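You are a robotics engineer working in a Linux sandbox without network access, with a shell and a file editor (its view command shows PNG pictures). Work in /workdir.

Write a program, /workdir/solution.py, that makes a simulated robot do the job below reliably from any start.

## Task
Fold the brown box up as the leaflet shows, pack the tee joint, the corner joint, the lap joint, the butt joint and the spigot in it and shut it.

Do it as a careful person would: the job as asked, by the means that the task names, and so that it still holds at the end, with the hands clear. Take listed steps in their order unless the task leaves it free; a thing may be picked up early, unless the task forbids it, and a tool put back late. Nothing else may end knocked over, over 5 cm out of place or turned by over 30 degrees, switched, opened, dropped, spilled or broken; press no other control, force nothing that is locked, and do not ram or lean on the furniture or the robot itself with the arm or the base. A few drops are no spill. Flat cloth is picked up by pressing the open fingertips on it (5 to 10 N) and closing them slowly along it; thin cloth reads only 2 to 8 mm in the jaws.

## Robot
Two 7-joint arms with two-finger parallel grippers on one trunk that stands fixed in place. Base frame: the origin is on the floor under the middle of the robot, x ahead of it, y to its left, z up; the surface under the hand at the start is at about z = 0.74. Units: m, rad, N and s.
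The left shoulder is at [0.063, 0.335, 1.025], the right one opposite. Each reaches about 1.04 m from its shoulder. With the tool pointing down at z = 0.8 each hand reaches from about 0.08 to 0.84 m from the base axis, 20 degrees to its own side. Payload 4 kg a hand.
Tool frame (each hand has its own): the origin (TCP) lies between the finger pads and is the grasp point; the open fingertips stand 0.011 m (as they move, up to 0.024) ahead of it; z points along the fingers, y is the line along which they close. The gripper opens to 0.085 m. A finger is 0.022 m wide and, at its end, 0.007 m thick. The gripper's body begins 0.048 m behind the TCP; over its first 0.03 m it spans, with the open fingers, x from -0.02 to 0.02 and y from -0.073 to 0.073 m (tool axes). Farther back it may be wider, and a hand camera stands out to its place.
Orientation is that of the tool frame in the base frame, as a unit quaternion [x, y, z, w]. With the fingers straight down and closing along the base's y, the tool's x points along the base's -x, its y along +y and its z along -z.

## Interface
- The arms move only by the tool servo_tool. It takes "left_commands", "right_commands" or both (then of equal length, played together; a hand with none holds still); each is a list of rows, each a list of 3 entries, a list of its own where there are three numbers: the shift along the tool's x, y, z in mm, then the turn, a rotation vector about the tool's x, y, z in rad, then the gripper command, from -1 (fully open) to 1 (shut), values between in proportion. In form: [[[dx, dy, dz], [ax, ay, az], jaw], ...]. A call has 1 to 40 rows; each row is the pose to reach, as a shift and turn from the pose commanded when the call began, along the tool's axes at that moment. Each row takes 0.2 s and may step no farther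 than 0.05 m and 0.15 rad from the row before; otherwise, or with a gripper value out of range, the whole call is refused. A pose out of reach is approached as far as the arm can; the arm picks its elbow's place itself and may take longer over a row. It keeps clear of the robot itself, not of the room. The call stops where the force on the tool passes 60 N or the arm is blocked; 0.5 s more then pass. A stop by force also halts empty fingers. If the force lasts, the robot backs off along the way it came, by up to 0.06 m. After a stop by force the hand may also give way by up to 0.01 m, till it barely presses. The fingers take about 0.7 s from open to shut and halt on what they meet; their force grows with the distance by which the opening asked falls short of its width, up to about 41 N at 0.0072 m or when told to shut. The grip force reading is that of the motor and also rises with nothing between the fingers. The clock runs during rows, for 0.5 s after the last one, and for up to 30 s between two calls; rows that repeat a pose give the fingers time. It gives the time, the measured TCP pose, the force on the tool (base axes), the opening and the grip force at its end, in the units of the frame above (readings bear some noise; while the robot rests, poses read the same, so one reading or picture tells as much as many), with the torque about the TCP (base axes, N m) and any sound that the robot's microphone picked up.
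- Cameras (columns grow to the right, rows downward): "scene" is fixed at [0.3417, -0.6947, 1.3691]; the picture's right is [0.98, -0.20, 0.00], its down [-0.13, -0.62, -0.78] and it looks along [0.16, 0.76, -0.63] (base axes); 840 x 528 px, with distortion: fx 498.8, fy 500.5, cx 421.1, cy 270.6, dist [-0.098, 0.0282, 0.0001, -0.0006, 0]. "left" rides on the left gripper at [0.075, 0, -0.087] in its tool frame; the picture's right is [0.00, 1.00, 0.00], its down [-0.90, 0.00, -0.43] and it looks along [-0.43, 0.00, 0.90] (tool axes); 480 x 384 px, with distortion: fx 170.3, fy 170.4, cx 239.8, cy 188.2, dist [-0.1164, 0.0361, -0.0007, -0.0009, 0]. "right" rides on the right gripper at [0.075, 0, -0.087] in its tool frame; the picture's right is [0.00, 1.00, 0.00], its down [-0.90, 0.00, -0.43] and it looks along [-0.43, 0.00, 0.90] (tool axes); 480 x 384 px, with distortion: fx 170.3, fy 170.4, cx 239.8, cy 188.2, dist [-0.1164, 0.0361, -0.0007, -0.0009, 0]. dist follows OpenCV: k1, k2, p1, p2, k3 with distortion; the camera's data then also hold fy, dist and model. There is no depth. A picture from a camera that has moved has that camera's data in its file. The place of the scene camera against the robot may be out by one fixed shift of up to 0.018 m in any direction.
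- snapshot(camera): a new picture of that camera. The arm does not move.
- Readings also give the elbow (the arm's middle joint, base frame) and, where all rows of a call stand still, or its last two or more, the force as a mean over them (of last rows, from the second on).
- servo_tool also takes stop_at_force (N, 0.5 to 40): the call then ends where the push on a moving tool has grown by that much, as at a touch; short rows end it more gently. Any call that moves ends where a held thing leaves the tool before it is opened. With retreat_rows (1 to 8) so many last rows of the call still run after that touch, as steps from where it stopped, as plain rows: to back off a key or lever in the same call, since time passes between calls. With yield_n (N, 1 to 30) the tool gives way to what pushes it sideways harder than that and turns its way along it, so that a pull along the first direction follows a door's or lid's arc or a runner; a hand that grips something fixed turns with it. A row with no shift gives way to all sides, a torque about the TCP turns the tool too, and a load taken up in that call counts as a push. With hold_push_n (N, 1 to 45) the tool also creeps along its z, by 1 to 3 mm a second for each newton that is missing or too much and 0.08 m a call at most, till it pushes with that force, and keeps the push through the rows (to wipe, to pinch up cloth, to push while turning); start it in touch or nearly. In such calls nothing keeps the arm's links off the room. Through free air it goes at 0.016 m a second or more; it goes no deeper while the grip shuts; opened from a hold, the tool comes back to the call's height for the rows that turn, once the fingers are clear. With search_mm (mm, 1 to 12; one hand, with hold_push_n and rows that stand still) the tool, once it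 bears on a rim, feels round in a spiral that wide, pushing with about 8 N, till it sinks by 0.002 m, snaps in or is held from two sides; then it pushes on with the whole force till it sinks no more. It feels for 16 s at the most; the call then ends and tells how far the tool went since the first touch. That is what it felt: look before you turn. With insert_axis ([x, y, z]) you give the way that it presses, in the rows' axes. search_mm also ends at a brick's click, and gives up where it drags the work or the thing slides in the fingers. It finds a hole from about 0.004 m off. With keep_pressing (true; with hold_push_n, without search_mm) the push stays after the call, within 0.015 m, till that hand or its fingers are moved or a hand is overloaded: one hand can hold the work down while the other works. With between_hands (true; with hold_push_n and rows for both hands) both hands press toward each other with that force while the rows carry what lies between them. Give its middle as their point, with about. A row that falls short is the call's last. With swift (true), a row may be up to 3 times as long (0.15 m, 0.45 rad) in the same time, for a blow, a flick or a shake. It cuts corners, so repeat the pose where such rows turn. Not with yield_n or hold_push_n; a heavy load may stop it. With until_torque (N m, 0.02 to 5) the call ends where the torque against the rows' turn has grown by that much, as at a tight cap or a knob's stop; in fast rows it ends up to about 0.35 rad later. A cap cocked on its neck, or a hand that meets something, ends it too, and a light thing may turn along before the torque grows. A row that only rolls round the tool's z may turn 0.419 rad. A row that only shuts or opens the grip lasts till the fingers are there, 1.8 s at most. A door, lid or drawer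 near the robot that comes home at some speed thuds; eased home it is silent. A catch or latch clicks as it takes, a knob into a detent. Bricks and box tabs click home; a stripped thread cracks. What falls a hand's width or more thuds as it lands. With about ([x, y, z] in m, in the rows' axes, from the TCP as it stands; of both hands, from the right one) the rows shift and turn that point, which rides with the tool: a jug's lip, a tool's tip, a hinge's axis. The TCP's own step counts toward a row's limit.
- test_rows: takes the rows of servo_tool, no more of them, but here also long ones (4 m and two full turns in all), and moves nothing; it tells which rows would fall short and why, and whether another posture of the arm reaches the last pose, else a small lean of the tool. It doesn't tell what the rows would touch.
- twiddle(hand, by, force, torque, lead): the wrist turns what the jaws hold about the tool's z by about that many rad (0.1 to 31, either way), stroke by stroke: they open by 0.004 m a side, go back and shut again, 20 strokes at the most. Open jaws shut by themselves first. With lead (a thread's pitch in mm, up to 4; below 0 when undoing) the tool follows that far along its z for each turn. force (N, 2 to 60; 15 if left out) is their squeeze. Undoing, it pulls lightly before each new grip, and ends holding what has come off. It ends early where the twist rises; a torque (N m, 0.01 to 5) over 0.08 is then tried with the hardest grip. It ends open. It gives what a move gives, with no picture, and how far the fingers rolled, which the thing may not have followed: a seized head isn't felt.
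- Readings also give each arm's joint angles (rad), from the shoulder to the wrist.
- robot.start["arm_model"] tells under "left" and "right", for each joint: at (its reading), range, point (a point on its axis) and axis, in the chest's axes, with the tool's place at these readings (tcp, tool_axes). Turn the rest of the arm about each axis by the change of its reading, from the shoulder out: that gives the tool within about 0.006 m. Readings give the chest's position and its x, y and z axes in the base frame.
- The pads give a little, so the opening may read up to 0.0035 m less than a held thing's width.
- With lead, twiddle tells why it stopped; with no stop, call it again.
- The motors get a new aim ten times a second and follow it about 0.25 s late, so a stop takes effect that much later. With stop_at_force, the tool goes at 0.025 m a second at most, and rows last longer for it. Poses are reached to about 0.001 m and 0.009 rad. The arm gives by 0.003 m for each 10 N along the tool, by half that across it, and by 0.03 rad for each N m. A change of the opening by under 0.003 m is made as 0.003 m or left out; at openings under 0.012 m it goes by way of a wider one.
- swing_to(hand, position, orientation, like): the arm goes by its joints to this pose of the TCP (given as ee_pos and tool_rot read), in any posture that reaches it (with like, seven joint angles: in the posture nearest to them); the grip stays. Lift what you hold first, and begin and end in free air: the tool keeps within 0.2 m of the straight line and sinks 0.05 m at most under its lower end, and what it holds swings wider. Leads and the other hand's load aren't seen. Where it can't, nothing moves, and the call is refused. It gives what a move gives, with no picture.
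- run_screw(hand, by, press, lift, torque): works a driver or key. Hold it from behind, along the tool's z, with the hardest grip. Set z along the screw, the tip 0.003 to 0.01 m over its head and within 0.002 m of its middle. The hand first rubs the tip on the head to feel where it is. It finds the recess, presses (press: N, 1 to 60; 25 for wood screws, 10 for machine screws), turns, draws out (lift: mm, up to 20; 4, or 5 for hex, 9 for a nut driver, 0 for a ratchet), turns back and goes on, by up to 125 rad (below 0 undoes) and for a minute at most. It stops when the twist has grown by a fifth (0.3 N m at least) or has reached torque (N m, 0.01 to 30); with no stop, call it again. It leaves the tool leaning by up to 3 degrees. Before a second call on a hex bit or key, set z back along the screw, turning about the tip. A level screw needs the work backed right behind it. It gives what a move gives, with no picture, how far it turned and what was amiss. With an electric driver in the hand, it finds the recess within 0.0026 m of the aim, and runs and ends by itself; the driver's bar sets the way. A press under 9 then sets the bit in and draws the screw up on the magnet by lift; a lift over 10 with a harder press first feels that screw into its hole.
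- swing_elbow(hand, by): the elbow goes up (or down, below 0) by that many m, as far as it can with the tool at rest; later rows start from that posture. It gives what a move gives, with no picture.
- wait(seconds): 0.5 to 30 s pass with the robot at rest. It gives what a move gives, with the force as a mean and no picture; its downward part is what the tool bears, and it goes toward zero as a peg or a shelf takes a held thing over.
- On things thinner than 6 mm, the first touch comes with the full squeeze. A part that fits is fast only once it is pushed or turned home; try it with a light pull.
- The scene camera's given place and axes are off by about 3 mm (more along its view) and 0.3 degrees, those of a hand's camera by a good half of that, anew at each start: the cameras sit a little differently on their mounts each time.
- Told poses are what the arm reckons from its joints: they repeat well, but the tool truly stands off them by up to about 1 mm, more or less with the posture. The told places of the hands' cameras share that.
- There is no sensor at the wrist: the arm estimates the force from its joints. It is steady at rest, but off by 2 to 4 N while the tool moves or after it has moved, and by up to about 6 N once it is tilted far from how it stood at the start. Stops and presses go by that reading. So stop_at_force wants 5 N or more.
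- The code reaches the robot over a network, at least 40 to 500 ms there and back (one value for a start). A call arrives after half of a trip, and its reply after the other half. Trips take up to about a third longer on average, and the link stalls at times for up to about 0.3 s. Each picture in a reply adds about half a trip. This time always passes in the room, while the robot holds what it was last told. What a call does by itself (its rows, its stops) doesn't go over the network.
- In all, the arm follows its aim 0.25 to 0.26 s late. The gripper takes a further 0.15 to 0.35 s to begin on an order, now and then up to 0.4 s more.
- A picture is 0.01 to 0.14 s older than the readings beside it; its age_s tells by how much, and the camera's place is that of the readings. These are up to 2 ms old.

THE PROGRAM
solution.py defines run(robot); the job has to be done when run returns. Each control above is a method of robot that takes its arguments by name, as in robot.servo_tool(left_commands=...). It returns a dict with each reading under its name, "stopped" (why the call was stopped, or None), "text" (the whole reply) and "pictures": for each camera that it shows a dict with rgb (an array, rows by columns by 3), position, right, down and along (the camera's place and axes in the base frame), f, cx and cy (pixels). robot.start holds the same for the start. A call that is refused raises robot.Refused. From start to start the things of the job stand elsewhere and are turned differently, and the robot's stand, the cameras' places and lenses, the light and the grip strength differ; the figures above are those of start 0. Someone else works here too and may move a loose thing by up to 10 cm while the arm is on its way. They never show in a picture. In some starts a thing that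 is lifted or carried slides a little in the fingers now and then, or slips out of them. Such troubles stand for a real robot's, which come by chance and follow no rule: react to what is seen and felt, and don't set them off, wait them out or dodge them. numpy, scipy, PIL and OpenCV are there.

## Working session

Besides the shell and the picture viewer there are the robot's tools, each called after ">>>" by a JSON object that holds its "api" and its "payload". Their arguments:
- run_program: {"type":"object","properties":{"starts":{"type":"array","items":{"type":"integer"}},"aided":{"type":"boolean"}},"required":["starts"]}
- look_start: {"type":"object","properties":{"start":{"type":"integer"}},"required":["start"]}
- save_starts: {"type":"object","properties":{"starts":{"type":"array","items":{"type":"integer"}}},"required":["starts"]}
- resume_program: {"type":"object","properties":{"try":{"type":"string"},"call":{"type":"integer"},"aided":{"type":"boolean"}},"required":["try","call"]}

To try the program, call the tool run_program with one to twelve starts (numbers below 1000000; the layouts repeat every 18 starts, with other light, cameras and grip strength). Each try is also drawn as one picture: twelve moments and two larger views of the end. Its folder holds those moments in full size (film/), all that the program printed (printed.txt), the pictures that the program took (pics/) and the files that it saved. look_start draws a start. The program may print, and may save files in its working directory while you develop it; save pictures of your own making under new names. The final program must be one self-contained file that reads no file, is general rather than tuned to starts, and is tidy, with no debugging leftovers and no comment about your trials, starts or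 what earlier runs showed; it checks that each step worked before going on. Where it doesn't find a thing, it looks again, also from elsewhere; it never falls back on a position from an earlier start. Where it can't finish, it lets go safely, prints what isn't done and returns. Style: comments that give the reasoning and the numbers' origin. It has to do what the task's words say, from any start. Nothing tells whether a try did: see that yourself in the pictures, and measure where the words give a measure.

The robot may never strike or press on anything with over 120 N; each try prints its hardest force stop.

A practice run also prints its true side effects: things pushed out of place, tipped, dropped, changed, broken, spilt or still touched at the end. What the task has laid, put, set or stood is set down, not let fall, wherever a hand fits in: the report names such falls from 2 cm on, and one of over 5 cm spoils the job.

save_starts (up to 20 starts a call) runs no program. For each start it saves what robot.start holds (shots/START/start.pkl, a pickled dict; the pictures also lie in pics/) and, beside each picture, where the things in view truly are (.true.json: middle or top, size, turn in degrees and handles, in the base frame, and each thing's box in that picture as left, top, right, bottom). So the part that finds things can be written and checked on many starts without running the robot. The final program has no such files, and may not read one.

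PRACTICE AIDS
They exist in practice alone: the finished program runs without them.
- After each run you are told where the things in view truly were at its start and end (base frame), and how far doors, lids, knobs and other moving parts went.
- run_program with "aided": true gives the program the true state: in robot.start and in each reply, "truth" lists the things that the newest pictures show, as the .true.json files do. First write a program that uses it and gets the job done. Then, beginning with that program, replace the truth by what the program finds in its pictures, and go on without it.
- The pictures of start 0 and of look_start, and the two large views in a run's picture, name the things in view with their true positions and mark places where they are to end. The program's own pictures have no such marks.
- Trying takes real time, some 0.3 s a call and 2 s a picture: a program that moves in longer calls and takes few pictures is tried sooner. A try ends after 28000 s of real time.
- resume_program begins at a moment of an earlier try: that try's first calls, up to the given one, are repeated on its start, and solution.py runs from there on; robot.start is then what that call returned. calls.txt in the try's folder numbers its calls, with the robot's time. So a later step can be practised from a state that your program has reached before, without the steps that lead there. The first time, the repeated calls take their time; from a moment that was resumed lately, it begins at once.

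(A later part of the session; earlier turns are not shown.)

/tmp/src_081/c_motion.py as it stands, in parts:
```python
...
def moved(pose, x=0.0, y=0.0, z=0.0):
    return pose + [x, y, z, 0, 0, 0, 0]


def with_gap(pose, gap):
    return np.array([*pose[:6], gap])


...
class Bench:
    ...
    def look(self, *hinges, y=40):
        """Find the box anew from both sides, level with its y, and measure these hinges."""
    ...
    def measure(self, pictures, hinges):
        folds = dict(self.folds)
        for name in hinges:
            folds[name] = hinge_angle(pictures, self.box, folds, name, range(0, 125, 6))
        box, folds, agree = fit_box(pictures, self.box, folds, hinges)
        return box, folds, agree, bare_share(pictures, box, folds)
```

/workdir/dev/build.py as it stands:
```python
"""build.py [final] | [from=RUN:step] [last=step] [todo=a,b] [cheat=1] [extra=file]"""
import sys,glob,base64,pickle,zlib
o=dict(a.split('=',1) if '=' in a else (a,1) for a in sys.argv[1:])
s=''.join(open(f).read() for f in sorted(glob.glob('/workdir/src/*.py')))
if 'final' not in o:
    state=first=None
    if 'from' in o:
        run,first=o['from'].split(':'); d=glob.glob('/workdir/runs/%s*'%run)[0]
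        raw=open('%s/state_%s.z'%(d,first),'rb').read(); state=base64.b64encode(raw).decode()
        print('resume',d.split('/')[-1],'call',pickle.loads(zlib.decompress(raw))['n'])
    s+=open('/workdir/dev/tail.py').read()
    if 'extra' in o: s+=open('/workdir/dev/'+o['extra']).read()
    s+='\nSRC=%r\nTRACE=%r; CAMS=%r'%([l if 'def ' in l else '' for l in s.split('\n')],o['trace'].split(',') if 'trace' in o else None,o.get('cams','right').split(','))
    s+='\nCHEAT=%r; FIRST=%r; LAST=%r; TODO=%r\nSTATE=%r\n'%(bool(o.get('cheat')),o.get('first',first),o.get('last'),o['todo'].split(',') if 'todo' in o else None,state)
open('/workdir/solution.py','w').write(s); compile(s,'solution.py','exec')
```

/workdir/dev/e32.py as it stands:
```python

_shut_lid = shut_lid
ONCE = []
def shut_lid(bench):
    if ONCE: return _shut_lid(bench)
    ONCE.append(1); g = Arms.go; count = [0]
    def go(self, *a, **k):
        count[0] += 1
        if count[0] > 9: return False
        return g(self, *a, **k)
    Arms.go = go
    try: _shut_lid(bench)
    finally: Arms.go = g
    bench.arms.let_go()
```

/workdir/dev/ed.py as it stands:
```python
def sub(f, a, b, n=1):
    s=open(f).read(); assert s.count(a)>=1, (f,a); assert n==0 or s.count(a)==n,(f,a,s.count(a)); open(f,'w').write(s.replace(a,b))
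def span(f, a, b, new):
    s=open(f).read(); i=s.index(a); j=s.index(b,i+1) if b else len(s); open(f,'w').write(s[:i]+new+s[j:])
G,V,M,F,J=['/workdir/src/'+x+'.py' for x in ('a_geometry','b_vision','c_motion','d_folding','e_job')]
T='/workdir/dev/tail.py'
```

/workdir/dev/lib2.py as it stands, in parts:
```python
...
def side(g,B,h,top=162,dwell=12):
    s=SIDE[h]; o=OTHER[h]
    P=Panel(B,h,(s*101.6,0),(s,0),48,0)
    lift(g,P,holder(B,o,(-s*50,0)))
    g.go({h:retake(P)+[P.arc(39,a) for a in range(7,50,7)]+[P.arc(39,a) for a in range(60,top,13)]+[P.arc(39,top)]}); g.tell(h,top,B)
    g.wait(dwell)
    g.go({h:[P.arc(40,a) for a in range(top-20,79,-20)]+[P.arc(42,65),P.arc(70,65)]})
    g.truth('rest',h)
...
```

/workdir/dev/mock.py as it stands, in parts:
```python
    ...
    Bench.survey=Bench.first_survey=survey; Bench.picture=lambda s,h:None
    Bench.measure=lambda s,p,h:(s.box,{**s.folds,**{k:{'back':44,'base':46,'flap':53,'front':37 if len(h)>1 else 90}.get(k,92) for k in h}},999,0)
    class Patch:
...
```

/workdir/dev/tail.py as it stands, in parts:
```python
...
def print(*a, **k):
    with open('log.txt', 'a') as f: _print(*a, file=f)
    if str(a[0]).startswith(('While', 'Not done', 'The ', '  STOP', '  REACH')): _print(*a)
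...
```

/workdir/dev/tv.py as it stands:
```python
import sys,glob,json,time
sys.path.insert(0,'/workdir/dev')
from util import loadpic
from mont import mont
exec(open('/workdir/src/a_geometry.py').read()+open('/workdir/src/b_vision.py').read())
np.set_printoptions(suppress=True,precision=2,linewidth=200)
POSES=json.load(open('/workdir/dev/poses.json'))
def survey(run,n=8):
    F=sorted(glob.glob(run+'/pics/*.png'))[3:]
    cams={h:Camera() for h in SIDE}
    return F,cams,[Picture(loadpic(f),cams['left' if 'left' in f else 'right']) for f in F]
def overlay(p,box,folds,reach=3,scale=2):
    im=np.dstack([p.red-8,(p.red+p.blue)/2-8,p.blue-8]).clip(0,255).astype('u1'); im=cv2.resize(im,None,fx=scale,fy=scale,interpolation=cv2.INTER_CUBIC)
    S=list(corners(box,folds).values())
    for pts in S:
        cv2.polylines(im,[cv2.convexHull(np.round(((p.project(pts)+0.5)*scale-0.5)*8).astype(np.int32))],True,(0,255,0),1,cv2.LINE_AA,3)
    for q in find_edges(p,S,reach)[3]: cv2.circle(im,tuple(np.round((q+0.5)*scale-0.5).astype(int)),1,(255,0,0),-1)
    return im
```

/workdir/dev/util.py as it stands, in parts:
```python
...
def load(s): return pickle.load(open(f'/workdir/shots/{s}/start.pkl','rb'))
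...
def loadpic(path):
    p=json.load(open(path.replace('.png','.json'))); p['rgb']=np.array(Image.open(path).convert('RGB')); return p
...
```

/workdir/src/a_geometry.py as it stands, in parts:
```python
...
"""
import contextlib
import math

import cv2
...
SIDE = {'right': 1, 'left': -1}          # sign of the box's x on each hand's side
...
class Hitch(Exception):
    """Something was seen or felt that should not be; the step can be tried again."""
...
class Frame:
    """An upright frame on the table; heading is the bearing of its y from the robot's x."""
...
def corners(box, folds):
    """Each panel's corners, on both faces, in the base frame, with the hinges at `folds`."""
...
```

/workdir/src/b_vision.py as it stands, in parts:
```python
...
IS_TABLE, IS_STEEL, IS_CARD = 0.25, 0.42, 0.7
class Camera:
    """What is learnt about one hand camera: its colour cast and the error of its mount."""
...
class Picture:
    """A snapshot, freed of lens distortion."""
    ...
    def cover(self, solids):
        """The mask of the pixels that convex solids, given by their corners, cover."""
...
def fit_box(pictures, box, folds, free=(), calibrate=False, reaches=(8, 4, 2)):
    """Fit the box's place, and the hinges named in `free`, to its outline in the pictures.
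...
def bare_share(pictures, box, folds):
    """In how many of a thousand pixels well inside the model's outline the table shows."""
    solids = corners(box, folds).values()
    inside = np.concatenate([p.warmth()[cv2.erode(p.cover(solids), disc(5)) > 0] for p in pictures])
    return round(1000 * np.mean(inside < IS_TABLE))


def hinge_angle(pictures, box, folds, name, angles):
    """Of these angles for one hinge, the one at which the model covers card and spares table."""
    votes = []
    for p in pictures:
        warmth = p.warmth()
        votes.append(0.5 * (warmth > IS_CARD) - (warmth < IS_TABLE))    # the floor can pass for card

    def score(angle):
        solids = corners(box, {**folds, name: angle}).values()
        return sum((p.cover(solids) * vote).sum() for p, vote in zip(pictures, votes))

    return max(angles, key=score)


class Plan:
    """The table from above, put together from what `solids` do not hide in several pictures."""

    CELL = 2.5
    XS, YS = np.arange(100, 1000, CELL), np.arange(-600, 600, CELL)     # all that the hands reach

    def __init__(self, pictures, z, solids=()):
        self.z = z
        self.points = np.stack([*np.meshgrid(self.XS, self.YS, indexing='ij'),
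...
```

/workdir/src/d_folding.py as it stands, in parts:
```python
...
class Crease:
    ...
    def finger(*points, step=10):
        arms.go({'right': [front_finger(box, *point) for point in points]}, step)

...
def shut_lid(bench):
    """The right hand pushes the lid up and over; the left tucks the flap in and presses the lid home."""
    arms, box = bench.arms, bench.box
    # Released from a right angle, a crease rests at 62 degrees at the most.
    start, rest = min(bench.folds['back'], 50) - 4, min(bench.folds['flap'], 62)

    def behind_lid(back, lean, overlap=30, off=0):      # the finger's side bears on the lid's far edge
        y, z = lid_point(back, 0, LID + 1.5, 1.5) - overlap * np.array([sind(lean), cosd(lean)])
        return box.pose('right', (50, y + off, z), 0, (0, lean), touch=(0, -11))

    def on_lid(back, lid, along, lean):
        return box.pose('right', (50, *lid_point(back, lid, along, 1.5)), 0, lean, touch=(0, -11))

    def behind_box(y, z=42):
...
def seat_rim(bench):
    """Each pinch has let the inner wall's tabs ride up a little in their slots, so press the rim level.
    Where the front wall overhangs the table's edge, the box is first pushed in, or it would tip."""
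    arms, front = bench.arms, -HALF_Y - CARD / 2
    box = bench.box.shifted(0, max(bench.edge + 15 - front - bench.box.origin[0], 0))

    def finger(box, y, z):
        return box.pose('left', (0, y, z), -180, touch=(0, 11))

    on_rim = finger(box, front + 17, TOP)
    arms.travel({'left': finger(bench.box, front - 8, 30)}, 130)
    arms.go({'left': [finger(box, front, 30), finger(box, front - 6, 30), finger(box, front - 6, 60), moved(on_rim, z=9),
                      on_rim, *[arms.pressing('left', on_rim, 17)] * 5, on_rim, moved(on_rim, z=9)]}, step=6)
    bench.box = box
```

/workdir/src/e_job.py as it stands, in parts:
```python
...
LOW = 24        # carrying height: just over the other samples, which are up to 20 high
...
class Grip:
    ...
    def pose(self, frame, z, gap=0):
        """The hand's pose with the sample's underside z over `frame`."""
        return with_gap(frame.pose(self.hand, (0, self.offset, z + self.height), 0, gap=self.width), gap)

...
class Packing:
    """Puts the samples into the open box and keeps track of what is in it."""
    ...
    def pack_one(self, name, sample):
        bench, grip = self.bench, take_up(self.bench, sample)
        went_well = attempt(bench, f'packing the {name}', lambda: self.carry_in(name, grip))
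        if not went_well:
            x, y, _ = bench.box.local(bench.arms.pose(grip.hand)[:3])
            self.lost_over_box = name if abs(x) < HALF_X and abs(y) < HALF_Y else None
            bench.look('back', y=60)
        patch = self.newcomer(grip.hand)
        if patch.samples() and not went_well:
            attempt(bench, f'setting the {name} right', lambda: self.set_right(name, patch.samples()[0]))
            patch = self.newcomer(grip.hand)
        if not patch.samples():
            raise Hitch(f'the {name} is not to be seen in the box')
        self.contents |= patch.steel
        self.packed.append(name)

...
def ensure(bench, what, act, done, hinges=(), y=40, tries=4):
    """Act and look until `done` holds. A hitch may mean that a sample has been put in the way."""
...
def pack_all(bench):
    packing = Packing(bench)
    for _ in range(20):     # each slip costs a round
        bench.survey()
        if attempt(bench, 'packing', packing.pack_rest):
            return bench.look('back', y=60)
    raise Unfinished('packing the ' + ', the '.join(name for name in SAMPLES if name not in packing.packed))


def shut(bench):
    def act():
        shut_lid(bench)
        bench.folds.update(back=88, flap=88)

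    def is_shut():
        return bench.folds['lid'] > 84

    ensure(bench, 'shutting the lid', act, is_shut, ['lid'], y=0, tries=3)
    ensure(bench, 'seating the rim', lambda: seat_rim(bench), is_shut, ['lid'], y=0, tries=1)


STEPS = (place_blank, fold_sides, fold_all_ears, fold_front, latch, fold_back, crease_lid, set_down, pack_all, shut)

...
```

```bash
cd /workdir; grep -l looks.json dev/*.py; cat dev/util.py; cat dev/t12.py | head -40; ls runs/085_start152/pics | tr '\n' ' '
```

```text
dev/t10.py
dev/t11.py
dev/t12.py
dev/t8.py
dev/t9.py
dev/tail.py
import numpy as np, cv2, json, pickle
from PIL import Image
def load(s): return pickle.load(open(f'/workdir/shots/{s}/start.pkl','rb'))
def truth(s,c='scene'): return json.load(open(f'/workdir/shots/{s}/pics/000_{c}.true.json'))['things']
def loadpic(path):
    p=json.load(open(path.replace('.png','.json'))); p['rgb']=np.array(Image.open(path).convert('RGB')); return p
def project(p,X):
    X=np.asarray(X,float); d=X-np.array(p['position'])
    z=d@np.array(p['along']); x=d@np.array(p['right'])/z; y=d@np.array(p['down'])/z
    k1,k2,p1,p2,k3=p.get('dist',[0]*5); r2=x*x+y*y
    k=1+k1*r2+k2*r2*r2+k3*r2**3
    xd=x*k+2*p1*x*y+p2*(r2+2*x*x); yd=y*k+p1*(r2+2*y*y)+2*p2*x*y
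    return np.stack([p['f']*xd+p['cx'],p.get('fy',p['f'])*yd+p['cy']],-1),z
def ortho(p,o,ex,ey,xr,yr,res):
    xs=np.arange(xr[0],xr[1],res); ys=np.arange(yr[1],yr[0],-res)
    X=np.array(o)+xs[None,:,None]*np.array(ex)+ys[:,None,None]*np.array(ey)
    uv,z=project(p,X); uv[z<0.01]=-10
    return cv2.remap(p['rgb'],uv[...,0].astype('f4'),uv[...,1].astype('f4'),cv2.INTER_CUBIC)
exec(open('/workdir/dev/tv.py').read())
import re
for d in sorted(glob.glob('/workdir/runs/05[3-6]*')+glob.glob('/workdir/runs/06[3-9]*')):
    d+='/'
    try: LL=json.load(open(d+'looks.json')); open(d+'log.txt')
    except Exception: continue
    cams={h:Camera() for h in SIDE}
    for h,(t,c,m) in LL[0]['cams'].items(): cams[h].table,cams[h].card,cams[h].mount=t,c,np.array(m)
    F=[f for f in sorted(glob.glob(d+'pics/*.png')) if not f.split('/')[-1].startswith('000') and 'scene' not in f and json.load(open(f[:-4]+'.json'))['position'][2]>1.06]
    S=[l.split() for l in open(d+'log.txt') if l.startswith('survey')]
    if len(F)!=8*len(S): print(d,len(F),len(S)); continue
    for k,s in list(enumerate(S))[:4]:
        n=int(s[1]); L=min([l for l in LL if l['n']>n] or LL[-1:],key=lambda l:l['n'])
        P=[Picture(loadpic(f),cams['left' if 'left' in f else 'right']) for f in F[8*k:8*k+8]]
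        v=[float(x) for x in re.findall(r'-?\d+\.?\d*',' '.join(s[2:9]))][:4]
        box=Frame(*v); folds=L['folds'] if n>100 else {}
        p=Plan(P,box.origin[2],corners(box,folds).values()); p.sort_out(box,folds)
        o=[]
        if folds:
            f=Plan(P,box.origin[2]).find_box(folds,range(-44,45,4))
            for b in (f,box.shifted(30,0,5),box.shifted(-50,20,-10)):
                if b: r=fit_box(P,b,folds,reaches=(24,16,8,4,2)); o.append((box.local(b.origin)[:2].round(),box.local(r[0].origin)[:2].round(),r[2]))
        print(d[-13:],n,len(p.spots),[tuple(int(x) for x in q) for q in p.spots if not in_reach(own_hand(q),q)],*o)
375_left.json 375_left.png 392_right.json 392_right.png 393_left.json 393_left.png 395_right.json 395_right.png 396_left.json 396_left.png 398_right.json 398_right.png 399_left.json 399_left.png 401_right.json 401_right.png 402_left.json 402_left.png 404_right.json 404_right.png 405_left.json 405_left.png 408_right.json 408_right.png 409_left.json 409_left.png 417_right.json 417_right.png 418_left.json 418_left.png 421_right.json 421_right.png 422_left.json 422_left.png 424_right.json 424_right.png 425_left.json 425_left.png 427_right.json 427_right.png 428_left.json 428_left.png 430_right.json 430_right.png 431_left.json 431_left.png 439_right.json 439_right.png 440_left.json 440_left.png 442_right.json 442_right.png 443_left.json 443_left.png 445_right.json 445_right.png 446_left.json 446_left.png 449_right.json 449_right.png 450_left.json 450_left.png 452_right.json 452_right.png 453_left.json 453_left.png 
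```

```bash
cd /workdir; cat dev/tv.py; cat dev/t11.py | head -30; cat > /tmp/p3.py <<'EOF'
exec(open('/workdir/dev/ed.py').read())
span(V,"def hinge_angle(","class Plan:",'''def hinge_angles(pictures, box, folds, names):
    """The folds, with these hinges at the angles at which the model covers card and spares table."""
    votes = []
    for p in pictures:
        warmth = p.warmth()
        votes.append(0.5 * (warmth > IS_CARD) - (warmth < IS_TABLE))    # the floor can pass for card

    def score(option):
        solids = corners(box, option).values()
        return sum(vote[p.cover(solids) > 0].sum() for p, vote in zip(pictures, votes))

    angles = itertools.product(range(0, 125, 6), repeat=len(names))
    return max(({**folds, **dict(zip(names, option))} for option in angles), key=score)


''')
sub(G,"import contextlib\n","import contextlib\nimport itertools\n")
span(M,"        folds = dict(self.folds)\n        for name in hinges","        return box, folds, agree","        box, folds, agree = fit_box(pictures, self.box, hinge_angles(pictures, self.box, self.folds, hinges), hinges)\n")
EOF
python3 /tmp/p3.py; tail -5 src/c_motion.py
```

```text
import sys,glob,json,time
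sys.path.insert(0,'/workdir/dev')
from util import loadpic
from mont import mont
exec(open('/workdir/src/a_geometry.py').read()+open('/workdir/src/b_vision.py').read())
np.set_printoptions(suppress=True,precision=2,linewidth=200)
POSES=json.load(open('/workdir/dev/poses.json'))
def survey(run,n=8):
    F=sorted(glob.glob(run+'/pics/*.png'))[3:]
    cams={h:Camera() for h in SIDE}
    return F,cams,[Picture(loadpic(f),cams['left' if 'left' in f else 'right']) for f in F]
def overlay(p,box,folds,reach=3,scale=2):
    im=np.dstack([p.red-8,(p.red+p.blue)/2-8,p.blue-8]).clip(0,255).astype('u1'); im=cv2.resize(im,None,fx=scale,fy=scale,interpolation=cv2.INTER_CUBIC)
    S=list(corners(box,folds).values())
    for pts in S:
        cv2.polylines(im,[cv2.convexHull(np.round(((p.project(pts)+0.5)*scale-0.5)*8).astype(np.int32))],True,(0,255,0),1,cv2.LINE_AA,3)
    for q in find_edges(p,S,reach)[3]: cv2.circle(im,tuple(np.round((q+0.5)*scale-0.5).astype(int)),1,(255,0,0),-1)
    return im
"""t11.py RUN first_pic_index: plan of a survey"""
exec(open('/workdir/dev/tv.py').read())
d=glob.glob('/workdir/runs/'+sys.argv[1]+'*')[0]+'/'; L=json.load(open(d+'looks.json'))[0]
cams={h:Camera() for h in SIDE}
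for h,(t,c,m) in L['cams'].items(): cams[h].table,cams[h].card,cams[h].mount=t,c,np.array(m)
F=[f for f in sorted(glob.glob(d+'pics/*.png')) if int(f.split('/')[-1][:3])>=int(sys.argv[2])][:8]
P=[Picture(loadpic(f),cams['left' if 'left' in f else 'right']) for f in F]
box=Frame(*L['box']); folds=L['folds']
p=Plan(P,box.origin[2],corners(box,folds).values()); p.sort_out(box,folds); print(p.spots)
im=np.zeros((*p.table.shape,3),'u1')+128; im[p.table]=(0,0,200); im[p.card]=(200,140,60); im[p.hidden]=0; im[p.free&~p.table]=(0,200,0)
mont([im[::-1,::-1].copy(),*F[4:7]],2,scale=1.3)
        raise Unfinished('the box does not look as it should')

    def measure(self, pictures, hinges):
        box, folds, agree = fit_box(pictures, self.box, hinge_angles(pictures, self.box, self.folds, hinges), hinges)
        return box, folds, agree, bare_share(pictures, box, folds)
```

```bash
cd /workdir; cat > dev/t13.py <<'EOF'
"""replay looks with the joint search"""
exec(open('/workdir/dev/tv.py').read())
for pat in sys.argv[1:]:
  for d in sorted(glob.glob('/workdir/runs/%s*'%pat)):
    d+='/'
    LL=json.load(open(d+'looks.json'))
    cams={h:Camera() for h in SIDE}
    for h,(t,c,m) in LL[0]['cams'].items(): cams[h].table,cams[h].card,cams[h].mount=t,c,np.array(m)
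    F=[]
    for f in sorted(glob.glob(d+'pics/*.png')):
        if f.split('/')[-1].startswith('000') or 'scene' in f: continue
        j=json.load(open(f[:-4]+'.json'))
        if 0.985<j['position'][2]<1.04: F.append(f)
    F=[f for f,g in zip(F,F[1:]) if 'right' in f and 'left' in g and int(g.split('/')[-1][:3])==int(f.split('/')[-1][:3])+1 for f in (f,g)]
    F=F[-2*len(LL):]
    if len(F)!=2*len(LL): print(d,len(F),len(LL)); continue
    for k,L in enumerate(LL):
        H=L['hinges']
        if H==['lid']: H=['back','lid']
        if len(H)<2: continue
        P=[Picture(loadpic(f),cams['left' if 'left' in f else 'right']) for f in F[2*k:2*k+2]]
        box=Frame(*L['box']); t=time.process_time(); f0=hinge_angles(P,box,L['folds'],H); t=time.process_time()-t
        b,f,agree=fit_box(P,box,f0,H)
        tb=L['true_box']
        print(d[-13:],L['n'],H[0],'%.1fs'%t,[(f0[h],round(f[h]),L['true_folds'].get(h)) for h in H],agree,bare_share(P,b,f),tb and (b.origin[:2]-tb[:2]).round(1))
EOF
python3 dev/t13.py 081 083 084 085
```

```text
081_start148/ 74 left front ear 0.5s [(84, 83, 88.4), (84, 85, 88.8)] 355 4 [ 0.8 -0.5]
081_start148/ 86 right front ear 0.5s [(84, 82, 89.0), (84, 85, 88.9)] 349 0 [ 1.  -0.1]
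081_start148/ 107 front 0.5s [(36, 37, 36.8), (60, 57, 57.1)] 393 0 [ 0.2 -0.4]
081_start148/ 306 back 0.6s [(120, 145, 41.7), (66, 38, 94.9)] 248 24 [18.7 -0.6]
081_start152/ 96 left front ear 0.5s [(90, 85, 89.0), (90, 86, 88.7)] 325 4 [ 0.3 -0.4]
081_start152/ 108 right front ear 0.5s [(84, 80, 89.2), (90, 86, 89.0)] 329 0 [ 0.6 -0.3]
081_start152/ 129 front 0.5s [(30, 36, 34.9), (66, 58, 57.5)] 419 0 [ 0.5 -0.1]
081_start152/ 328 back 0.5s [(120, 134, 42.9), (66, 54, 94.7)] 237 1 [ 9.  -0.2]
081_start154/ 85 left front ear 0.5s [(96, 84, 88.5), (78, 85, 89.3)] 367 4 [-1.3 -1.6]
081_start154/ 97 right front ear 0.6s [(90, 86, 89.8), (84, 87, 89.8)] 372 0 [-1.3 -1.8]
081_start154/ 118 front 0.6s [(30, 38, 36.3), (66, 58, 57.3)] 409 0 [-1.3 -1.2]
081_start154/ 318 back 0.6s [(96, 87, 43.1), (84, 94, 94.7)] 396 0 [-1.  -0.8]
/workdir/runs/081_start155/ 30 16
081_start159/ 107 left front ear 0.5s [(84, 82, 87.5), (84, 85, 88.3)] 382 4 [-0.4  0.1]
081_start159/ 119 right front ear 0.6s [(90, 83, 88.8), (84, 86, 88.8)] 381 0 [ 0.1 -0.2]
081_start159/ 140 front 0.5s [(30, 36, 35.0), (66, 57, 56.5)] 418 0 [-0.6 -0.2]
081_start159/ 384 back 0.6s [(120, 134, 43.1), (66, 56, 94.9)] 251 1 [5.7 0.2]
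081_start161/ 63 left front ear 0.5s [(84, 83, 88.1), (84, 84, 88.4)] 299 4 [ 0.1 -0.8]
081_start161/ 75 right front ear 0.5s [(84, 81, 89.0), (90, 86, 89.0)] 313 0 [ 0.2 -0.7]
081_start161/ 97 front 0.5s [(30, 36, 36.2), (0, 0, 56.7)] 344 1 [-0.8  0.1]
081_start161/ 297 back 0.5s [(120, 109, 43.6), (48, 44, 94.8)] 160 72 [17.8 -0.9]
083_start152/ 195 base 0.5s [(42, 43, None), (54, 53, None)] 298 0 [-17.9  -0.8]
083_start152/ 207 base 0.6s [(42, 43, None), (96, 97, 94.8)] 335 0 [-18.1  -0.7]
083_start152/ 219 base 0.6s [(42, 43, None), (96, 97, 95.0)] 359 0 [-18.1  -0.8]
083_start152/ 343 back 0.6s [(120, 134, 40.1), (66, 56, 94.8)] 238 1 [ 7.5 -0.6]
084_start152/ 385 back 0.6s [(90, 87, 87.5), (90, 94, 94.6)] 366 0 False
085_start152/ 340 back 0.6s [(54, 50, None), (36, 42, 41.7)] 431 0 [-0.5  0. ]
085_start152/ 356 back 0.6s [(84, 50, 49.7), (6, 42, 41.7)] 433 1 [-0.2 -0.1]
085_start152/ 365 back 0.6s [(84, 49, 49.7), (12, 42, 41.5)] 431 0 [ 0. -0.]
085_start152/ 386 back 0.6s [(90, 49, 49.4), (6, 42, 41.5)] 423 0 [ 0.2 -0.2]
```

```bash
cd /workdir; sed -i 's/itertools.product(range(0, 125, 6)/itertools.product(range(0, 97, 6)/' src/b_vision.py; sed -i "s/if len(H)<2: continue/if not H: continue/" dev/t13.py; python3 dev/t13.py 081 083 084 085 06 07 2>&1 | grep -v -e 'ear' | awk '{print}' | cut -c1-120 | grep -e back -e wing | head -70
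```

```text
081_start148/ 167 right wing 0.0s [(96, 97, 93.6)] 451 0 [0.6 0. ]
081_start148/ 179 left wing 0.0s [(96, 97, 94.1)] 475 0 [ 0.8 -0.1]
081_start148/ 192 back 0.0s [(30, 31, -0.1)] 329 0 [-0.2 -0.4]
081_start148/ 288 back 0.0s [(30, 31, 41.7)] 331 0 [ 0.7 -0.7]
081_start148/ 306 back 0.4s [(96, 87, 41.7), (84, 95, 94.9)] 360 0 [ 0.3 -0.5]
081_start152/ 189 right wing 0.0s [(96, 98, 94.7)] 334 0 [ 1.  -1.1]
081_start152/ 201 left wing 0.0s [(96, 97, 95.0)] 359 0 [ 1.3 -0.9]
081_start152/ 214 back 0.0s [(42, 43, -0.1)] 339 0 [ 2.8 -0.6]
081_start152/ 310 back 0.0s [(42, 43, 42.9)] 351 0 [ 2.1 -1. ]
081_start152/ 328 back 0.4s [(96, 87, 42.9), (84, 94, 94.7)] 376 0 [-0.1 -0.1]
081_start154/ 179 right wing 0.0s [(96, 95, 93.4)] 433 0 [-0.5 -1.9]
081_start154/ 191 left wing 0.0s [(96, 99, 95.2)] 479 0 [-0.4 -2. ]
081_start154/ 204 back 0.0s [(42, 43, -0.1)] 437 0 [-0.2 -1.8]
081_start154/ 300 back 0.0s [(42, 43, 43.1)] 435 0 [-0.1 -1.9]
081_start154/ 318 back 0.4s [(96, 87, 43.1), (84, 94, 94.7)] 396 0 [-1.  -0.8]
081_start159/ 200 right wing 0.0s [(96, 97, 94.6)] 456 0 [-0.3 -0.3]
081_start159/ 212 left wing 0.0s [(96, 98, 95.3)] 487 0 [-0.2 -0.5]
081_start159/ 225 back 0.0s [(42, 42, -0.1)] 423 0 [-0.1 -0.5]
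081_start159/ 265 back 0.0s [(42, 42, 43.1)] 419 0 [ 0.3 -0.6]
081_start159/ 366 back 0.0s [(42, 42, 43.1)] 423 0 [ 0.2 -0.8]
081_start159/ 384 back 0.4s [(96, 87, 43.1), (84, 95, 94.9)] 362 0 [-1.1  0.2]
081_start161/ 158 right wing 0.0s [(96, 97, 94.2)] 312 0 [0.3 0.2]
081_start161/ 170 left wing 0.0s [(96, 95, 93.9)] 338 0 [ 0.2 -1.1]
081_start161/ 183 back 0.0s [(42, 44, -0.1)] 331 0 [ 1.3 -0.6]
081_start161/ 279 back 0.0s [(42, 44, 43.6)] 336 0 [ 1.7 -0.5]
081_start161/ 297 back 0.4s [(96, 95, 43.6), (84, 86, 94.8)] 281 0 [ 5.5 -0.8]
083_start152/ 228 back 0.0s [(42, 40, 40.1)] 350 0 [ 1.7 -0.2]
083_start152/ 324 back 0.0s [(42, 40, 40.1)] 344 0 [ 1.9 -0.2]
083_start152/ 343 back 0.4s [(96, 87, 40.1), (84, 95, 94.8)] 358 0 [-0.3 -0.6]
084_start152/ 385 back 0.4s [(90, 87, 87.5), (90, 94, 94.6)] 366 0 False
085_start152/ 340 back 0.4s [(54, 50, None), (36, 42, 41.7)] 431 0 [-0.5  0. ]
085_start152/ 356 back 0.4s [(84, 50, 49.7), (6, 42, 41.7)] 433 1 [-0.2 -0.1]
085_start152/ 365 back 0.4s [(84, 49, 49.7), (12, 42, 41.5)] 431 0 [ 0. -0.]
085_start152/ 386 back 0.4s [(90, 49, 49.4), (6, 42, 41.5)] 423 0 [ 0.2 -0.2]
063_start129/ 183 right wing 0.0s [(96, 96, 93.8)] 276 0 [ 1. -0.]
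063_start129/ 195 left wing 0.0s [(96, 99, 96.0)] 314 0 [ 1.  -0.2]
063_start129/ 217 back 0.0s [(42, 44, -0.0)] 327 0 [1.8 0. ]
063_start129/ 335 back 0.0s [(42, 43, 43.5)] 319 0 [ 1.9 -0.3]
063_start129/ 353 back 0.4s [(96, 95, 87.5), (84, 87, 94.8)] 285 0 [5.9 0.2]
063_start133/ 206 right wing 0.0s [(96, 97, 95.1)] 287 0 [0.8 1.1]
063_start133/ 218 left wing 0.0s [(96, 97, 96.2)] 322 0 [0.5 1.1]
063_start133/ 240 back 0.0s [(42, 44, -0.0)] 334 0 [1.9 0.7]
063_start135/ 185 right wing 0.0s [(96, 96, 94.9)] 433 0 [-0.3 -1.4]
063_start135/ 197 left wing 0.0s [(96, 97, 95.1)] 481 0 [-0.1 -1.4]
063_start135/ 210 back 0.0s [(36, 38, -0.1)] 414 0 [-0.2 -1.5]
063_start135/ 296 back 0.0s [(36, 38, 42.2)] 416 0 [-0.1 -1.3]
063_start135/ 315 back 0.3s [(90, 87, 42.2), (90, 95, 94.8)] 392 0 [-0.5 -0.7]
066_start133/ 287 back 0.0s [(42, 44, 43.7)] 339 0 [2.  0.7]
066_start133/ 388 back 0.0s [(42, 44, 43.6)] 329 0 [1.4 0.2]
066_start133/ 406 back 0.4s [(96, 95, 43.6), (84, 86, 94.7)] 312 0 [6.3 0.1]
067_start138/ 232 right wing 0.0s [(96, 95, 93.3)] 337 0 [ 1.6 -1.3]
067_start138/ 244 left wing 0.0s [(96, 97, 95.1)] 359 0 [ 1.5 -1.2]
067_start138/ 257 back 0.0s [(42, 43, -0.1)] 368 0 [ 1.6 -0.8]
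067_start138/ 353 back 0.0s [(42, 43, 42.4)] 366 0 [ 1.6 -1.1]
067_start138/ 371 back 0.4s [(96, 87, 42.4), (84, 94, 94.5)] 389 0 [ 0.  -2.2]
067_start143/ 220 right wing 0.0s [(96, 97, 93.1)] 305 0 [2.3 0.4]
067_start143/ 232 left wing 0.0s [(96, 97, 95.2)] 342 0 [1.1 0.3]
067_start143/ 245 back 0.0s [(42, 44, -0.1)] 333 0 [ 2.7 -0.2]
067_start143/ 344 back 0.0s [(60, 67, 44.8)] 264 18 [19.8 -0.1]
067_start143/ 354 back 0.4s [(60, 46, 44.8), (12, 20, 22.4)] 328 0 [ 1.  -0.2]
067_start143/ 370 back 0.4s [(54, 47, 44.4), (18, 20, 22.4)] 338 0 [ 1.3 -0.3]
067_start143/ 386 back 0.4s [(54, 47, 44.4), (18, 20, 22.4)] 334 0 [ 1.4 -0.1]
067_start145/ 213 right wing 0.0s [(96, 95, 93.2)] 313 0 [ 1.7 -0.2]
067_start145/ 225 left wing 0.0s [(96, 98, 95.6)] 347 0 [ 0.5 -0.4]
067_start145/ 238 back 0.0s [(42, 44, 43.6)] 332 0 [ 2.4 -0.6]
067_start145/ 359 back 0.0s [(42, 44, 43.6)] 324 0 [ 2.4 -0.5]
067_start145/ 377 back 0.4s [(96, 95, 43.6), (84, 86, 94.7)] 306 0 [ 6.9 -1. ]
067_start146/ 167 right wing 0.0s [(96, 97, 94.9)] 447 0 [0.7 0.4]
067_start146/ 179 left wing 0.0s [(96, 98, 97.2)] 489 0 [0.5 0.4]
067_start146/ 192 back 0.0s [(42, 43, -0.1)] 418 0 [ 0.4 -0.4]
```

```bash
cd /workdir; sed -i 's/itertools.product(range(0, 97, 6)/itertools.product(range(0, 91, 6)/' src/b_vision.py; python3 dev/t13.py 081 083 084 085 06 07 > /tmp/o.txt 2>&1; grep -E 'back 0.[1-9]s' /tmp/o.txt | cut -c1-120; python3 - <<'EOF'
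import re,numpy as np
for key in ('wing','side','ear','flap'):
    E=[]
    for l in open('/tmp/o.txt'):
        if key in l:
            for a,b,c in re.findall(r'\((\d+), (-?\d+), (-?[\d.]+)\)',l): E.append(float(b)-float(c))
    print(key,len(E),np.percentile(E,[0,5,50,95,100]).round(1))
EOF
```

```text
081_start148/ 306 back 0.4s [(90, 87, 41.7), (90, 95, 94.9)] 356 0 [ 0.3 -0.5]
081_start152/ 328 back 0.4s [(90, 87, 42.9), (90, 94, 94.7)] 370 0 [-0.1 -0. ]
081_start154/ 318 back 0.4s [(90, 87, 43.1), (90, 94, 94.7)] 399 0 [-1.  -0.8]
081_start159/ 384 back 0.4s [(90, 87, 43.1), (90, 95, 94.9)] 363 0 [-1.1  0.2]
081_start161/ 297 back 0.4s [(90, 88, 43.6), (90, 93, 94.8)] 258 0 [-0.3 -0.8]
083_start152/ 343 back 0.4s [(90, 87, 40.1), (90, 95, 94.8)] 360 0 [-0.3 -0.6]
084_start152/ 385 back 0.4s [(90, 87, 87.5), (90, 94, 94.6)] 366 0 False
085_start152/ 340 back 0.4s [(54, 50, None), (36, 42, 41.7)] 431 0 [-0.5  0. ]
085_start152/ 356 back 0.4s [(84, 50, 49.7), (6, 42, 41.7)] 433 1 [-0.2 -0.1]
085_start152/ 365 back 0.4s [(84, 49, 49.7), (12, 42, 41.5)] 431 0 [ 0. -0.]
085_start152/ 386 back 0.4s [(90, 49, 49.4), (6, 42, 41.5)] 423 0 [ 0.2 -0.2]
063_start129/ 353 back 0.4s [(90, 80, 87.5), (90, 101, 94.8)] 258 0 [-6.2  0.3]
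063_start135/ 315 back 0.4s [(90, 87, 42.2), (90, 95, 94.8)] 392 0 [-0.5 -0.7]
066_start133/ 406 back 0.3s [(90, 90, 43.6), (90, 90, 94.7)] 283 0 [2.3 0.1]
067_start138/ 371 back 0.3s [(90, 87, 42.4), (90, 94, 94.5)] 384 0 [ 0.  -2.2]
067_start143/ 354 back 0.4s [(60, 46, 44.8), (12, 20, 22.4)] 328 0 [ 1.  -0.2]
067_start143/ 370 back 0.3s [(54, 47, 44.4), (18, 20, 22.4)] 338 0 [ 1.3 -0.3]
067_start143/ 386 back 0.3s [(54, 47, 44.4), (18, 20, 22.4)] 334 0 [ 1.4 -0.1]
067_start145/ 377 back 0.3s [(90, 89, 43.6), (90, 92, 94.7)] 281 0 [ 1.9 -0.9]
067_start146/ 337 back 0.3s [(90, 87, 43.5), (90, 94, 94.6)] 397 0 [-0.2 -1. ]
wing 24 [0.8 0.8 2.  3.4 3.9]
side 24 [0.8 1.3 2.5 3.7 4.1]
ear 60 [-13.3  -9.2  -3.9   2.7 125.7]
flap 12 [-1.4 -0.8  2.5  3.6  4.4]
```

```bash
cd /workdir; grep ear /tmp/o.txt | cut -c1-130 | awk '{print}' | python3 -c "
import sys,re
for l in sys.stdin:
    v=re.findall(r'\((\d+), (-?\d+), (-?[\d.]+)\)',l)
    if any(abs(float(b)-float(c))>10 for a,b,c in v): print(l,end='')
"; grep -h 'ear=' runs/067_start14[02]/log.txt runs/063*/log.txt | cut -c1-200 | head -20
```

```text
063_start133/ 112 left front ear 0.3s [(84, 76, 89.3), (90, 91, 89.2)] 278 4 [ 2.3 -0.2]
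067_start143/ 76 right front ear 0.3s [(90, 70, 49.3), (90, 90, -35.7)] 24 109 [  8.3 -21.1]
067_start143/ 92 right front ear 0.3s [(48, 45, 49.3), (54, 54, -35.7)] 307 0 [2.4 0. ]
067_start143/ 138 right front ear 0.3s [(84, 78, 89.3), (90, 90, 89.1)] 295 0 [ 2.2 -0.1]
look 82 t=199 [453.5  -0.7] -0.1 left front ear=81 left back ear=86 n 242 3 | err [-0.5  0.3] -0.1  rs=92 rbe=-33 rfe=-33 ls=83 lbe=89 lfe=89
look 94 t=221 [453.4  -0.8] -0.0 right front ear=82 right back ear=90 n 244 0 | err [-0.6  0.2] -0.0  rs=82 rbe=92 rfe=89 ls=83 lbe=89 lfe=89
look 93 t=246 [422.4   0.5] -0.2 left front ear=85 left back ear=87 n 332 4 | err [-0.6  0.5] -0.2  rs=93 rbe=-35 rfe=-35 ls=82 lbe=90 lfe=90
look 105 t=271 [422.4   0.5] -0.2 right front ear=85 right back ear=91 n 323 0 | err [-0.6  0.5] -0.2  rs=85 rbe=93 rfe=90 ls=82 lbe=90 lfe=90
look 93 t=245 [517.9  -2. ] 0.1 left front ear=83 left back ear=88 n 267 4 | err [ 0.9 -0. ] 0.1  rs=92 rbe=-33 rfe=-33 ls=81 lbe=91 lfe=90
look 105 t=271 [517.9  -2.2] 0.2 right front ear=83 right back ear=88 n 269 0 | err [ 0.9 -0.2] 0.2  rs=83 rbe=90 rfe=90 ls=81 lbe=91 lfe=90
look 112 t=259 [518.3  -0.2] 0.0 left front ear=76 left back ear=91 n 278 4 | err [ 2.3 -0.2] 0.0  rs=93 rbe=-36 rfe=-36 ls=80 lbe=89 lfe=89
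look 124 t=280 [518.6  -0.5] 0.1 right front ear=80 right back ear=89 n 282 0 | err [ 1.6 -0.5] 0.1  rs=87 rbe=88 rfe=88 ls=80 lbe=89 lfe=89
look 96 t=222 [449.4  -0.4] 0.1 left front ear=85 left back ear=85 n 326 3 | err [ 0.4 -1.4] 0.1  rs=92 rbe=-33 rfe=-33 ls=87 lbe=89 lfe=89
look 108 t=245 [449.5  -0.4] 0.1 right front ear=82 right back ear=87 n 322 0 | err [ 0.5 -1.4] 0.1  rs=82 rbe=89 rfe=90 ls=87 lbe=88 lfe=89
look 85 t=215 [408.   -1.8] 0.7 left front ear=87 left back ear=84 n 363 5 | err [-0.   0.2] -0.3  rs=93 rbe=-36 rfe=-36 ls=81 lbe=90 lfe=90
look 97 t=239 [408.2  -1.8] 0.7 right front ear=87 right back ear=82 n 374 0 | err [ 0.2 -0.8] -0.3  rs=87 rbe=89 rfe=89 ls=81 lbe=90 lfe=90
```

```bash
cd /workdir; cat > /tmp/p4.py <<'EOF'
exec(open('/workdir/dev/ed.py').read())
sub(V,"""    angles = itertools.product(range(0, 91, 6), repeat=len(names))
""","""    # Until it is swept in, an ear is splayed outward by the fold of its side.
    angles = itertools.product(*(range(-36 if name.endswith('ear') else 0, 91, 6) for name in names))
""")
span(J,"def shut(bench):","STEPS =",'''def shut(bench):
    def act():
        shut_lid(bench)
        bench.folds['flap'] = 80

    def is_shut():
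        return bench.folds['back'] + bench.folds['lid'] > 174

    ensure(bench, 'shutting the lid', act, is_shut, ['back', 'lid'], y=0, tries=3)
    ensure(bench, 'seating the rim', lambda: seat_rim(bench), is_shut, ['back', 'lid'], y=0, tries=1)


''')
sub(F,"""    # Released from a right angle, a crease rests at 62 degrees at the most.
    start, rest = min(bench.folds['back'], 50) - 4, min(bench.folds['flap'], 62)
""","""    start, rest = min(bench.folds['back'], 50) - 4, min(bench.folds['flap'], 62)      # as far as they spring back
""")
sub(F,'''    Where the front wall overhangs the table's edge, the box is first pushed in, or it would tip."""''','''    A push first brings the front wall to a known place, well inside the table's edge lest the box tip."""''')
sub(F,"- bench.box.origin[0], 0))","- bench.box.origin[0], 10))")
sub(F,"finger(bench.box, front - 8, 30)","finger(bench.box, front - 14, 30)")
sub(J,"""            bench.look('back', y=60)
        patch""","""            bench.look('back', 'lid', y=60)
        patch""")
sub(J,"return bench.look('back', y=60)","return bench.look('back', 'lid', y=60)")
s=open('/workdir/dev/mock.py').read().replace("{'back':44,","{'back':44 if s.folds.get('flap')!=80 else 88,'lid':0 if s.folds.get('flap')!=80 else 94,"); open('/workdir/dev/mock.py','w').write(s)
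s=open('/workdir/dev/t13.py').read().replace("if H==['lid']:","if H in (['lid'],['back']):"); open('/workdir/dev/t13.py','w').write(s)
EOF
python3 /tmp/p4.py; python3 dev/t13.py 081 083 06 07 > /tmp/o.txt 2>&1; grep ear /tmp/o.txt | cut -c1-130 | python3 -c "
import sys,re
for l in sys.stdin:
    v=re.findall(r'\((-?\d+), (-?\d+), (-?[\d.]+)\)',l)
    if any(abs(float(b)-float(c))>10 for a,b,c in v): print(l,end='')
"; grep ' back 0' /tmp/o.txt | grep -v '(90, ' | cut -c1-110
```

```text
063_start133/ 112 left front ear 0.6s [(84, 76, 89.3), (90, 91, 89.2)] 278 4 [ 2.3 -0.2]
067_start143/ 76 right front ear 0.6s [(90, 70, 49.3), (90, 90, -35.7)] 24 109 [  8.3 -21.1]
067_start143/ 138 right front ear 0.6s [(84, 78, 89.3), (90, 90, 89.1)] 295 0 [ 2.2 -0.1]
081_start148/ 192 back 0.3s [(30, 41, -0.1), (0, -15, -16.0)] 402 0 [ 0.  -0.2]
081_start148/ 288 back 0.3s [(30, 41, 41.7), (0, -15, -15.9)] 400 0 [ 0.8 -0.5]
081_start152/ 214 back 0.3s [(42, 45, -0.1), (0, -3, -0.8)] 348 0 [ 2.7 -0.6]
081_start152/ 310 back 0.3s [(42, 44, 42.9), (0, -2, -0.8)] 352 0 [ 2.3 -0.9]
081_start154/ 204 back 0.3s [(42, 43, -0.1), (0, -1, -0.8)] 439 0 [-0.1 -1.8]
081_start154/ 300 back 0.3s [(42, 43, 43.1), (0, -1, -0.8)] 438 0 [-0.  -1.9]
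081_start159/ 225 back 0.3s [(42, 43, -0.1), (0, -1, -1.1)] 423 0 [-0.  -0.5]
081_start159/ 265 back 0.3s [(42, 43, 43.1), (0, -1, -1.1)] 421 0 [ 0.4 -0.6]
081_start159/ 366 back 0.3s [(42, 43, 43.1), (0, -1, -1.1)] 419 0 [ 0.2 -0.8]
081_start161/ 183 back 0.3s [(42, 46, -0.1), (0, -3, -1.1)] 343 0 [ 1.3 -0.6]
081_start161/ 279 back 0.3s [(36, 46, 43.6), (12, -3, -1.1)] 345 0 [ 1.6 -0.5]
083_start152/ 228 back 0.3s [(36, 41, 40.1), (6, -1, -0.4)] 352 0 [ 1.8 -0.2]
083_start152/ 324 back 0.3s [(36, 42, 40.1), (6, -2, -0.4)] 346 0 [ 1.9 -0.2]
063_start129/ 217 back 0.3s [(36, 46, -0.0), (12, -4, -1.2)] 336 0 [1.6 0.1]
063_start129/ 335 back 0.3s [(36, 46, 43.5), (12, -3, -1.2)] 331 0 [ 1.9 -0.2]
063_start133/ 240 back 0.3s [(42, 46, -0.0), (0, -3, -1.2)] 345 0 [2.1 0.8]
063_start135/ 210 back 0.3s [(36, 42, -0.1), (6, -6, -6.1)] 436 0 [-0.  -1.4]
063_start135/ 296 back 0.3s [(36, 42, 42.2), (6, -6, -6.1)] 436 0 [ 0.  -1.3]
066_start133/ 287 back 0.3s [(36, 46, 43.7), (12, -3, -1.2)] 344 0 [2.2 0.7]
066_start133/ 388 back 0.3s [(36, 46, 43.6), (12, -3, -1.1)] 339 0 [1.7 0.3]
067_start138/ 257 back 0.3s [(42, 44, -0.1), (0, -1, 0.1)] 368 0 [ 1.6 -0.8]
067_start138/ 353 back 0.3s [(42, 44, 42.4), (0, -1, 0.1)] 371 0 [ 1.5 -1.1]
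067_start143/ 245 back 0.3s [(36, 46, -0.1), (12, -3, -0.8)] 350 0 [ 3.  -0.2]
067_start143/ 344 back 0.3s [(54, 47, 44.8), (12, 20, 22.5)] 311 0 [ 2.6 -0. ]
067_start143/ 354 back 0.3s [(60, 46, 44.8), (12, 20, 22.4)] 328 0 [ 1.  -0.2]
067_start143/ 370 back 0.3s [(54, 47, 44.4), (18, 20, 22.4)] 338 0 [ 1.3 -0.3]
067_start143/ 386 back 0.3s [(54, 47, 44.4), (18, 20, 22.4)] 334 0 [ 1.4 -0.1]
067_start145/ 238 back 0.3s [(36, 46, 43.6), (12, -3, -0.8)] 349 0 [ 2.9 -0.6]
067_start145/ 359 back 0.3s [(36, 46, 43.6), (12, -3, -0.8)] 343 0 [ 3.4 -0.6]
067_start146/ 192 back 0.3s [(42, 44, -0.1), (0, -2, -1.5)] 423 0 [ 0.4 -0.4]
067_start146/ 319 back 0.3s [(42, 44, 43.5), (0, -2, -1.5)] 420 0 [0.5 0.7]
```

```bash
cd /workdir; python3 dev/mock.py 2>&1 | cut -c1-250 | sed "s/('lift', 'close'): 7.,* *//; s/('hold_down', 'close'): 8.//" | head -5; python3 dev/build.py from=083_start152:shut extra=e32.py
```

```text
0 edge 281 far 804 moves 0 parked 0 t 617 210 {}
1 edge 331 far 841 moves 0 parked 0 t 686 236 {}
2 edge 211 far 718 moves 0 parked 0 t 627 210 {}
3 edge 385 far 840 moves 0 parked 0 t 636 215 {}
4 edge 291 far 766 moves 0 parked 0 t 598 202 {}
resume 083_start152 call 324
```

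>>> {"api": "resume_program", "payload": {"try": "083_start152", "call": 324, "aided": true}}

```text
start 152: the program ran to its end; ended at 864 s after 40 calls; force stops 0; side effects: none; picture: runs/086_start152/film.png
truly, at the start (base frame, m): brown box middle [0.472, -0.032, 0.741], turned -119.0 degrees; tee joint middle [0.478, 0.214, 0.75], turned -78.0 degrees; brown box inside top [0.474, -0.033, 0.743], turned -119.0 degrees; corner joint middle [0.376, 0.202, 0.75], turned -99.0 degrees; lap joint middle [0.5, 0.308, 0.748], turned 108.0 degrees; butt joint middle [0.553, -0.269, 0.747], turned 73.0 degrees; spigot middle [0.436, -0.293, 0.75], turned -21.0 degrees; brown box left front ear middle [0.449, 0.125, 0.741], turned to -0.0 degrees (shut 90.0, open 0.0); brown box right back ear middle [0.493, -0.188, 0.741], turned to 0.0 degrees (shut 90.0, open 0.0); brown box left side middle [0.534, 0.077, 0.741], turned to 0.0 degrees (shut 90.0, open 0.0); brown box right lid wing middle [0.58, -0.226, 0.741], turned to 0.0 degrees (shut 90.0, open 0.0); brown box right side middle [0.41, -0.142, 0.741], turned to 0.0 degrees (shut 90.0, open 0.0); brown box back wall middle [0.556, -0.08, 0.741], turned to -0.0 degrees (shut 90.0, open 0.0); brown box lid middle [0.634, -0.124, 0.741], turned to 0.0 degrees (shut 90.0, open 0.0); brown box left back ear middle [0.617, 0.03, 0.741], turned to 0.0 degrees (shut 90.0, open 0.0); brown box front wall middle [0.389, 0.015, 0.741], turned to -0.0 degrees (shut 90.0, open 0.0)
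truly, at the end (base frame, m): brown box middle [0.391, -0.061, 0.741], turned -90.0 degrees; brown box left lid wing middle [0.396, 0.035, 0.769], turned to 94.5 degrees (shut 90.0, open 0.0); brown box right lid wing middle [0.396, -0.157, 0.769], turned to 93.9 degrees (shut 90.0, open 0.0); brown box left side middle [0.391, 0.04, 0.766], turned to 91.5 degrees (shut 90.0, open 0.0); brown box right side middle [0.391, -0.162, 0.766], turned to 91.4 degrees (shut 90.0, open 0.0); brown box lid middle [0.398, -0.061, 0.788], turned to 94.1 degrees (shut 90.0, open 0.0); brown box wall top middle [0.323, -0.061, 0.79], turned to 87.5 degrees (shut 90.0, open 0.0); brown box lid flap middle [0.331, -0.061, 0.766], turned to 84.1 degrees (shut 90.0, open 0.0); brown box inner wall middle [0.326, -0.061, 0.766], turned to 93.0 degrees (shut 90.0, open 0.0); brown box back wall middle [0.464, -0.061, 0.766], turned to 87.5 degrees (shut 90.0, open 0.0); brown box front wall middle [0.32, -0.061, 0.766], turned to 89.5 degrees (shut 90.0, open 0.0)
truly, parts that move: brown box left front ear turns from 90 (shut) to 0 (open) degrees: -0 at the start, -0 to -0 on the way, -0 at the end; brown box right back ear turns from 90 (shut) to 0 (open) degrees: 0 at the start, 0 to 90.5 on the way, 89.5 at the end; brown box left side turns from 90 (shut) to 0 (open) degrees: 0 at the start, 0 to 91.5 on the way, 91.5 at the end; brown box right lid wing turns from 90 (shut) to 0 (open) degrees: 0 at the start, 0 to 94.7 on the way, 93.9 at the end; brown box right side turns from 90 (shut) to 0 (open) degrees: 0 at the start, 0 to 91.4 on the way, 91.4 at the end; brown box back wall turns from 90 (shut) to 0 (open) degrees: -0 at the start, -0 to 90.5 on the way, 87.5 at the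 end; brown box lid turns from 90 (shut) to 0 (open) degrees: 0 at the start, -0.4 to 94.3 on the way, 94.1 at the end; brown box left back ear turns from 90 (shut) to 0 (open) degrees: 0 at the start, 0 to 90.4 on the way, 89.5 at the end
```

```bash
cd /workdir; cat runs/086_start152/log.txt | cut -c1-250
```

```text
== shut 324 real 0
look 340 t=782 [390.6 -60. ] -0.6 back=50 lid=42 n 437 0 | err [-0.4 -0. ] 0.4  rim=86 lid=42 flap=65 rs=91 rbe=89 rw=95 ls=91 lbe=89 lw=95
  moved 340-357 tee jo [ 367. -107.] [ 362. -107.  753.] 
  moved 340-357 corner [364. -15.] [359. -16. 753.] 
  moved 340-357 lap jo [421. -14.] [416. -15. 751.] 
  moved 340-357 butt j [ 419. -106.] [ 415. -107.  750.] 
  moved 340-357 spigot [394. -61.] [389. -61. 753.] 
look 358 t=838 [385.5 -60.7] -0.1 back=87 lid=95 n 354 0 | err [-0.5 -0.7] -0.1  rim=84 lid=94 flap=85 rs=91 rbe=90 rw=94 ls=92 lbe=90 lw=94
  moved 358-363 tee jo [ 362. -107.] [ 368. -108.  753.] 
  moved 358-363 corner [359. -16.] [364. -16. 753.] 
  moved 358-363 lap jo [416. -15.] [421. -15. 751.] 
  moved 358-363 butt j [ 415. -107.] [ 420. -107.  750.] 
  moved 358-363 spigot [389. -61.] [395. -61. 753.] 
look 364 t=863 [391.3 -61.2] 0.1 back=87 lid=94 n 360 0 | err [ 0.3 -0.2] 0.1  rim=88 lid=94 flap=84 rs=91 rbe=90 rw=94 ls=92 lbe=90 lw=94
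real 237
```

```bash
cd /workdir; cat > dev/e33.py <<'EOF'

DROPS = {'tee joint': 0.75, 'lap joint': 0.5, 'butt joint': 0.9, 'spigot': 1.4}
_carry = Packing.carry_in
def carry_in(self, name, grip):
    if name not in DROPS: return _carry(self, name, grip)
    f = DROPS.pop(name); a = self.bench.arms
    def put(way, place):
        p = way[0] + (way[1] - way[0]) * f if f <= 1 else way[2] + (grip.pose(place, LOW) - way[2]) * (f - 1)
        a.go({grip.hand: [*way[:1 if f <= 1 else 3], p]})
        a.go({grip.hand: [with_gap(p, grip.width + 8)] * 4 + [moved(with_gap(p, grip.width + 8), z=25)] + [moved(p, z=25)] * 3})
        raise Hitch('the sample has slipped out')
    grip.put = put
    return _carry(self, name, grip)
Packing.carry_in = carry_in
EOF
python3 dev/build.py from=083_start152:pack_all extra=e33.py
```

```text
resume 083_start152 call 228
```

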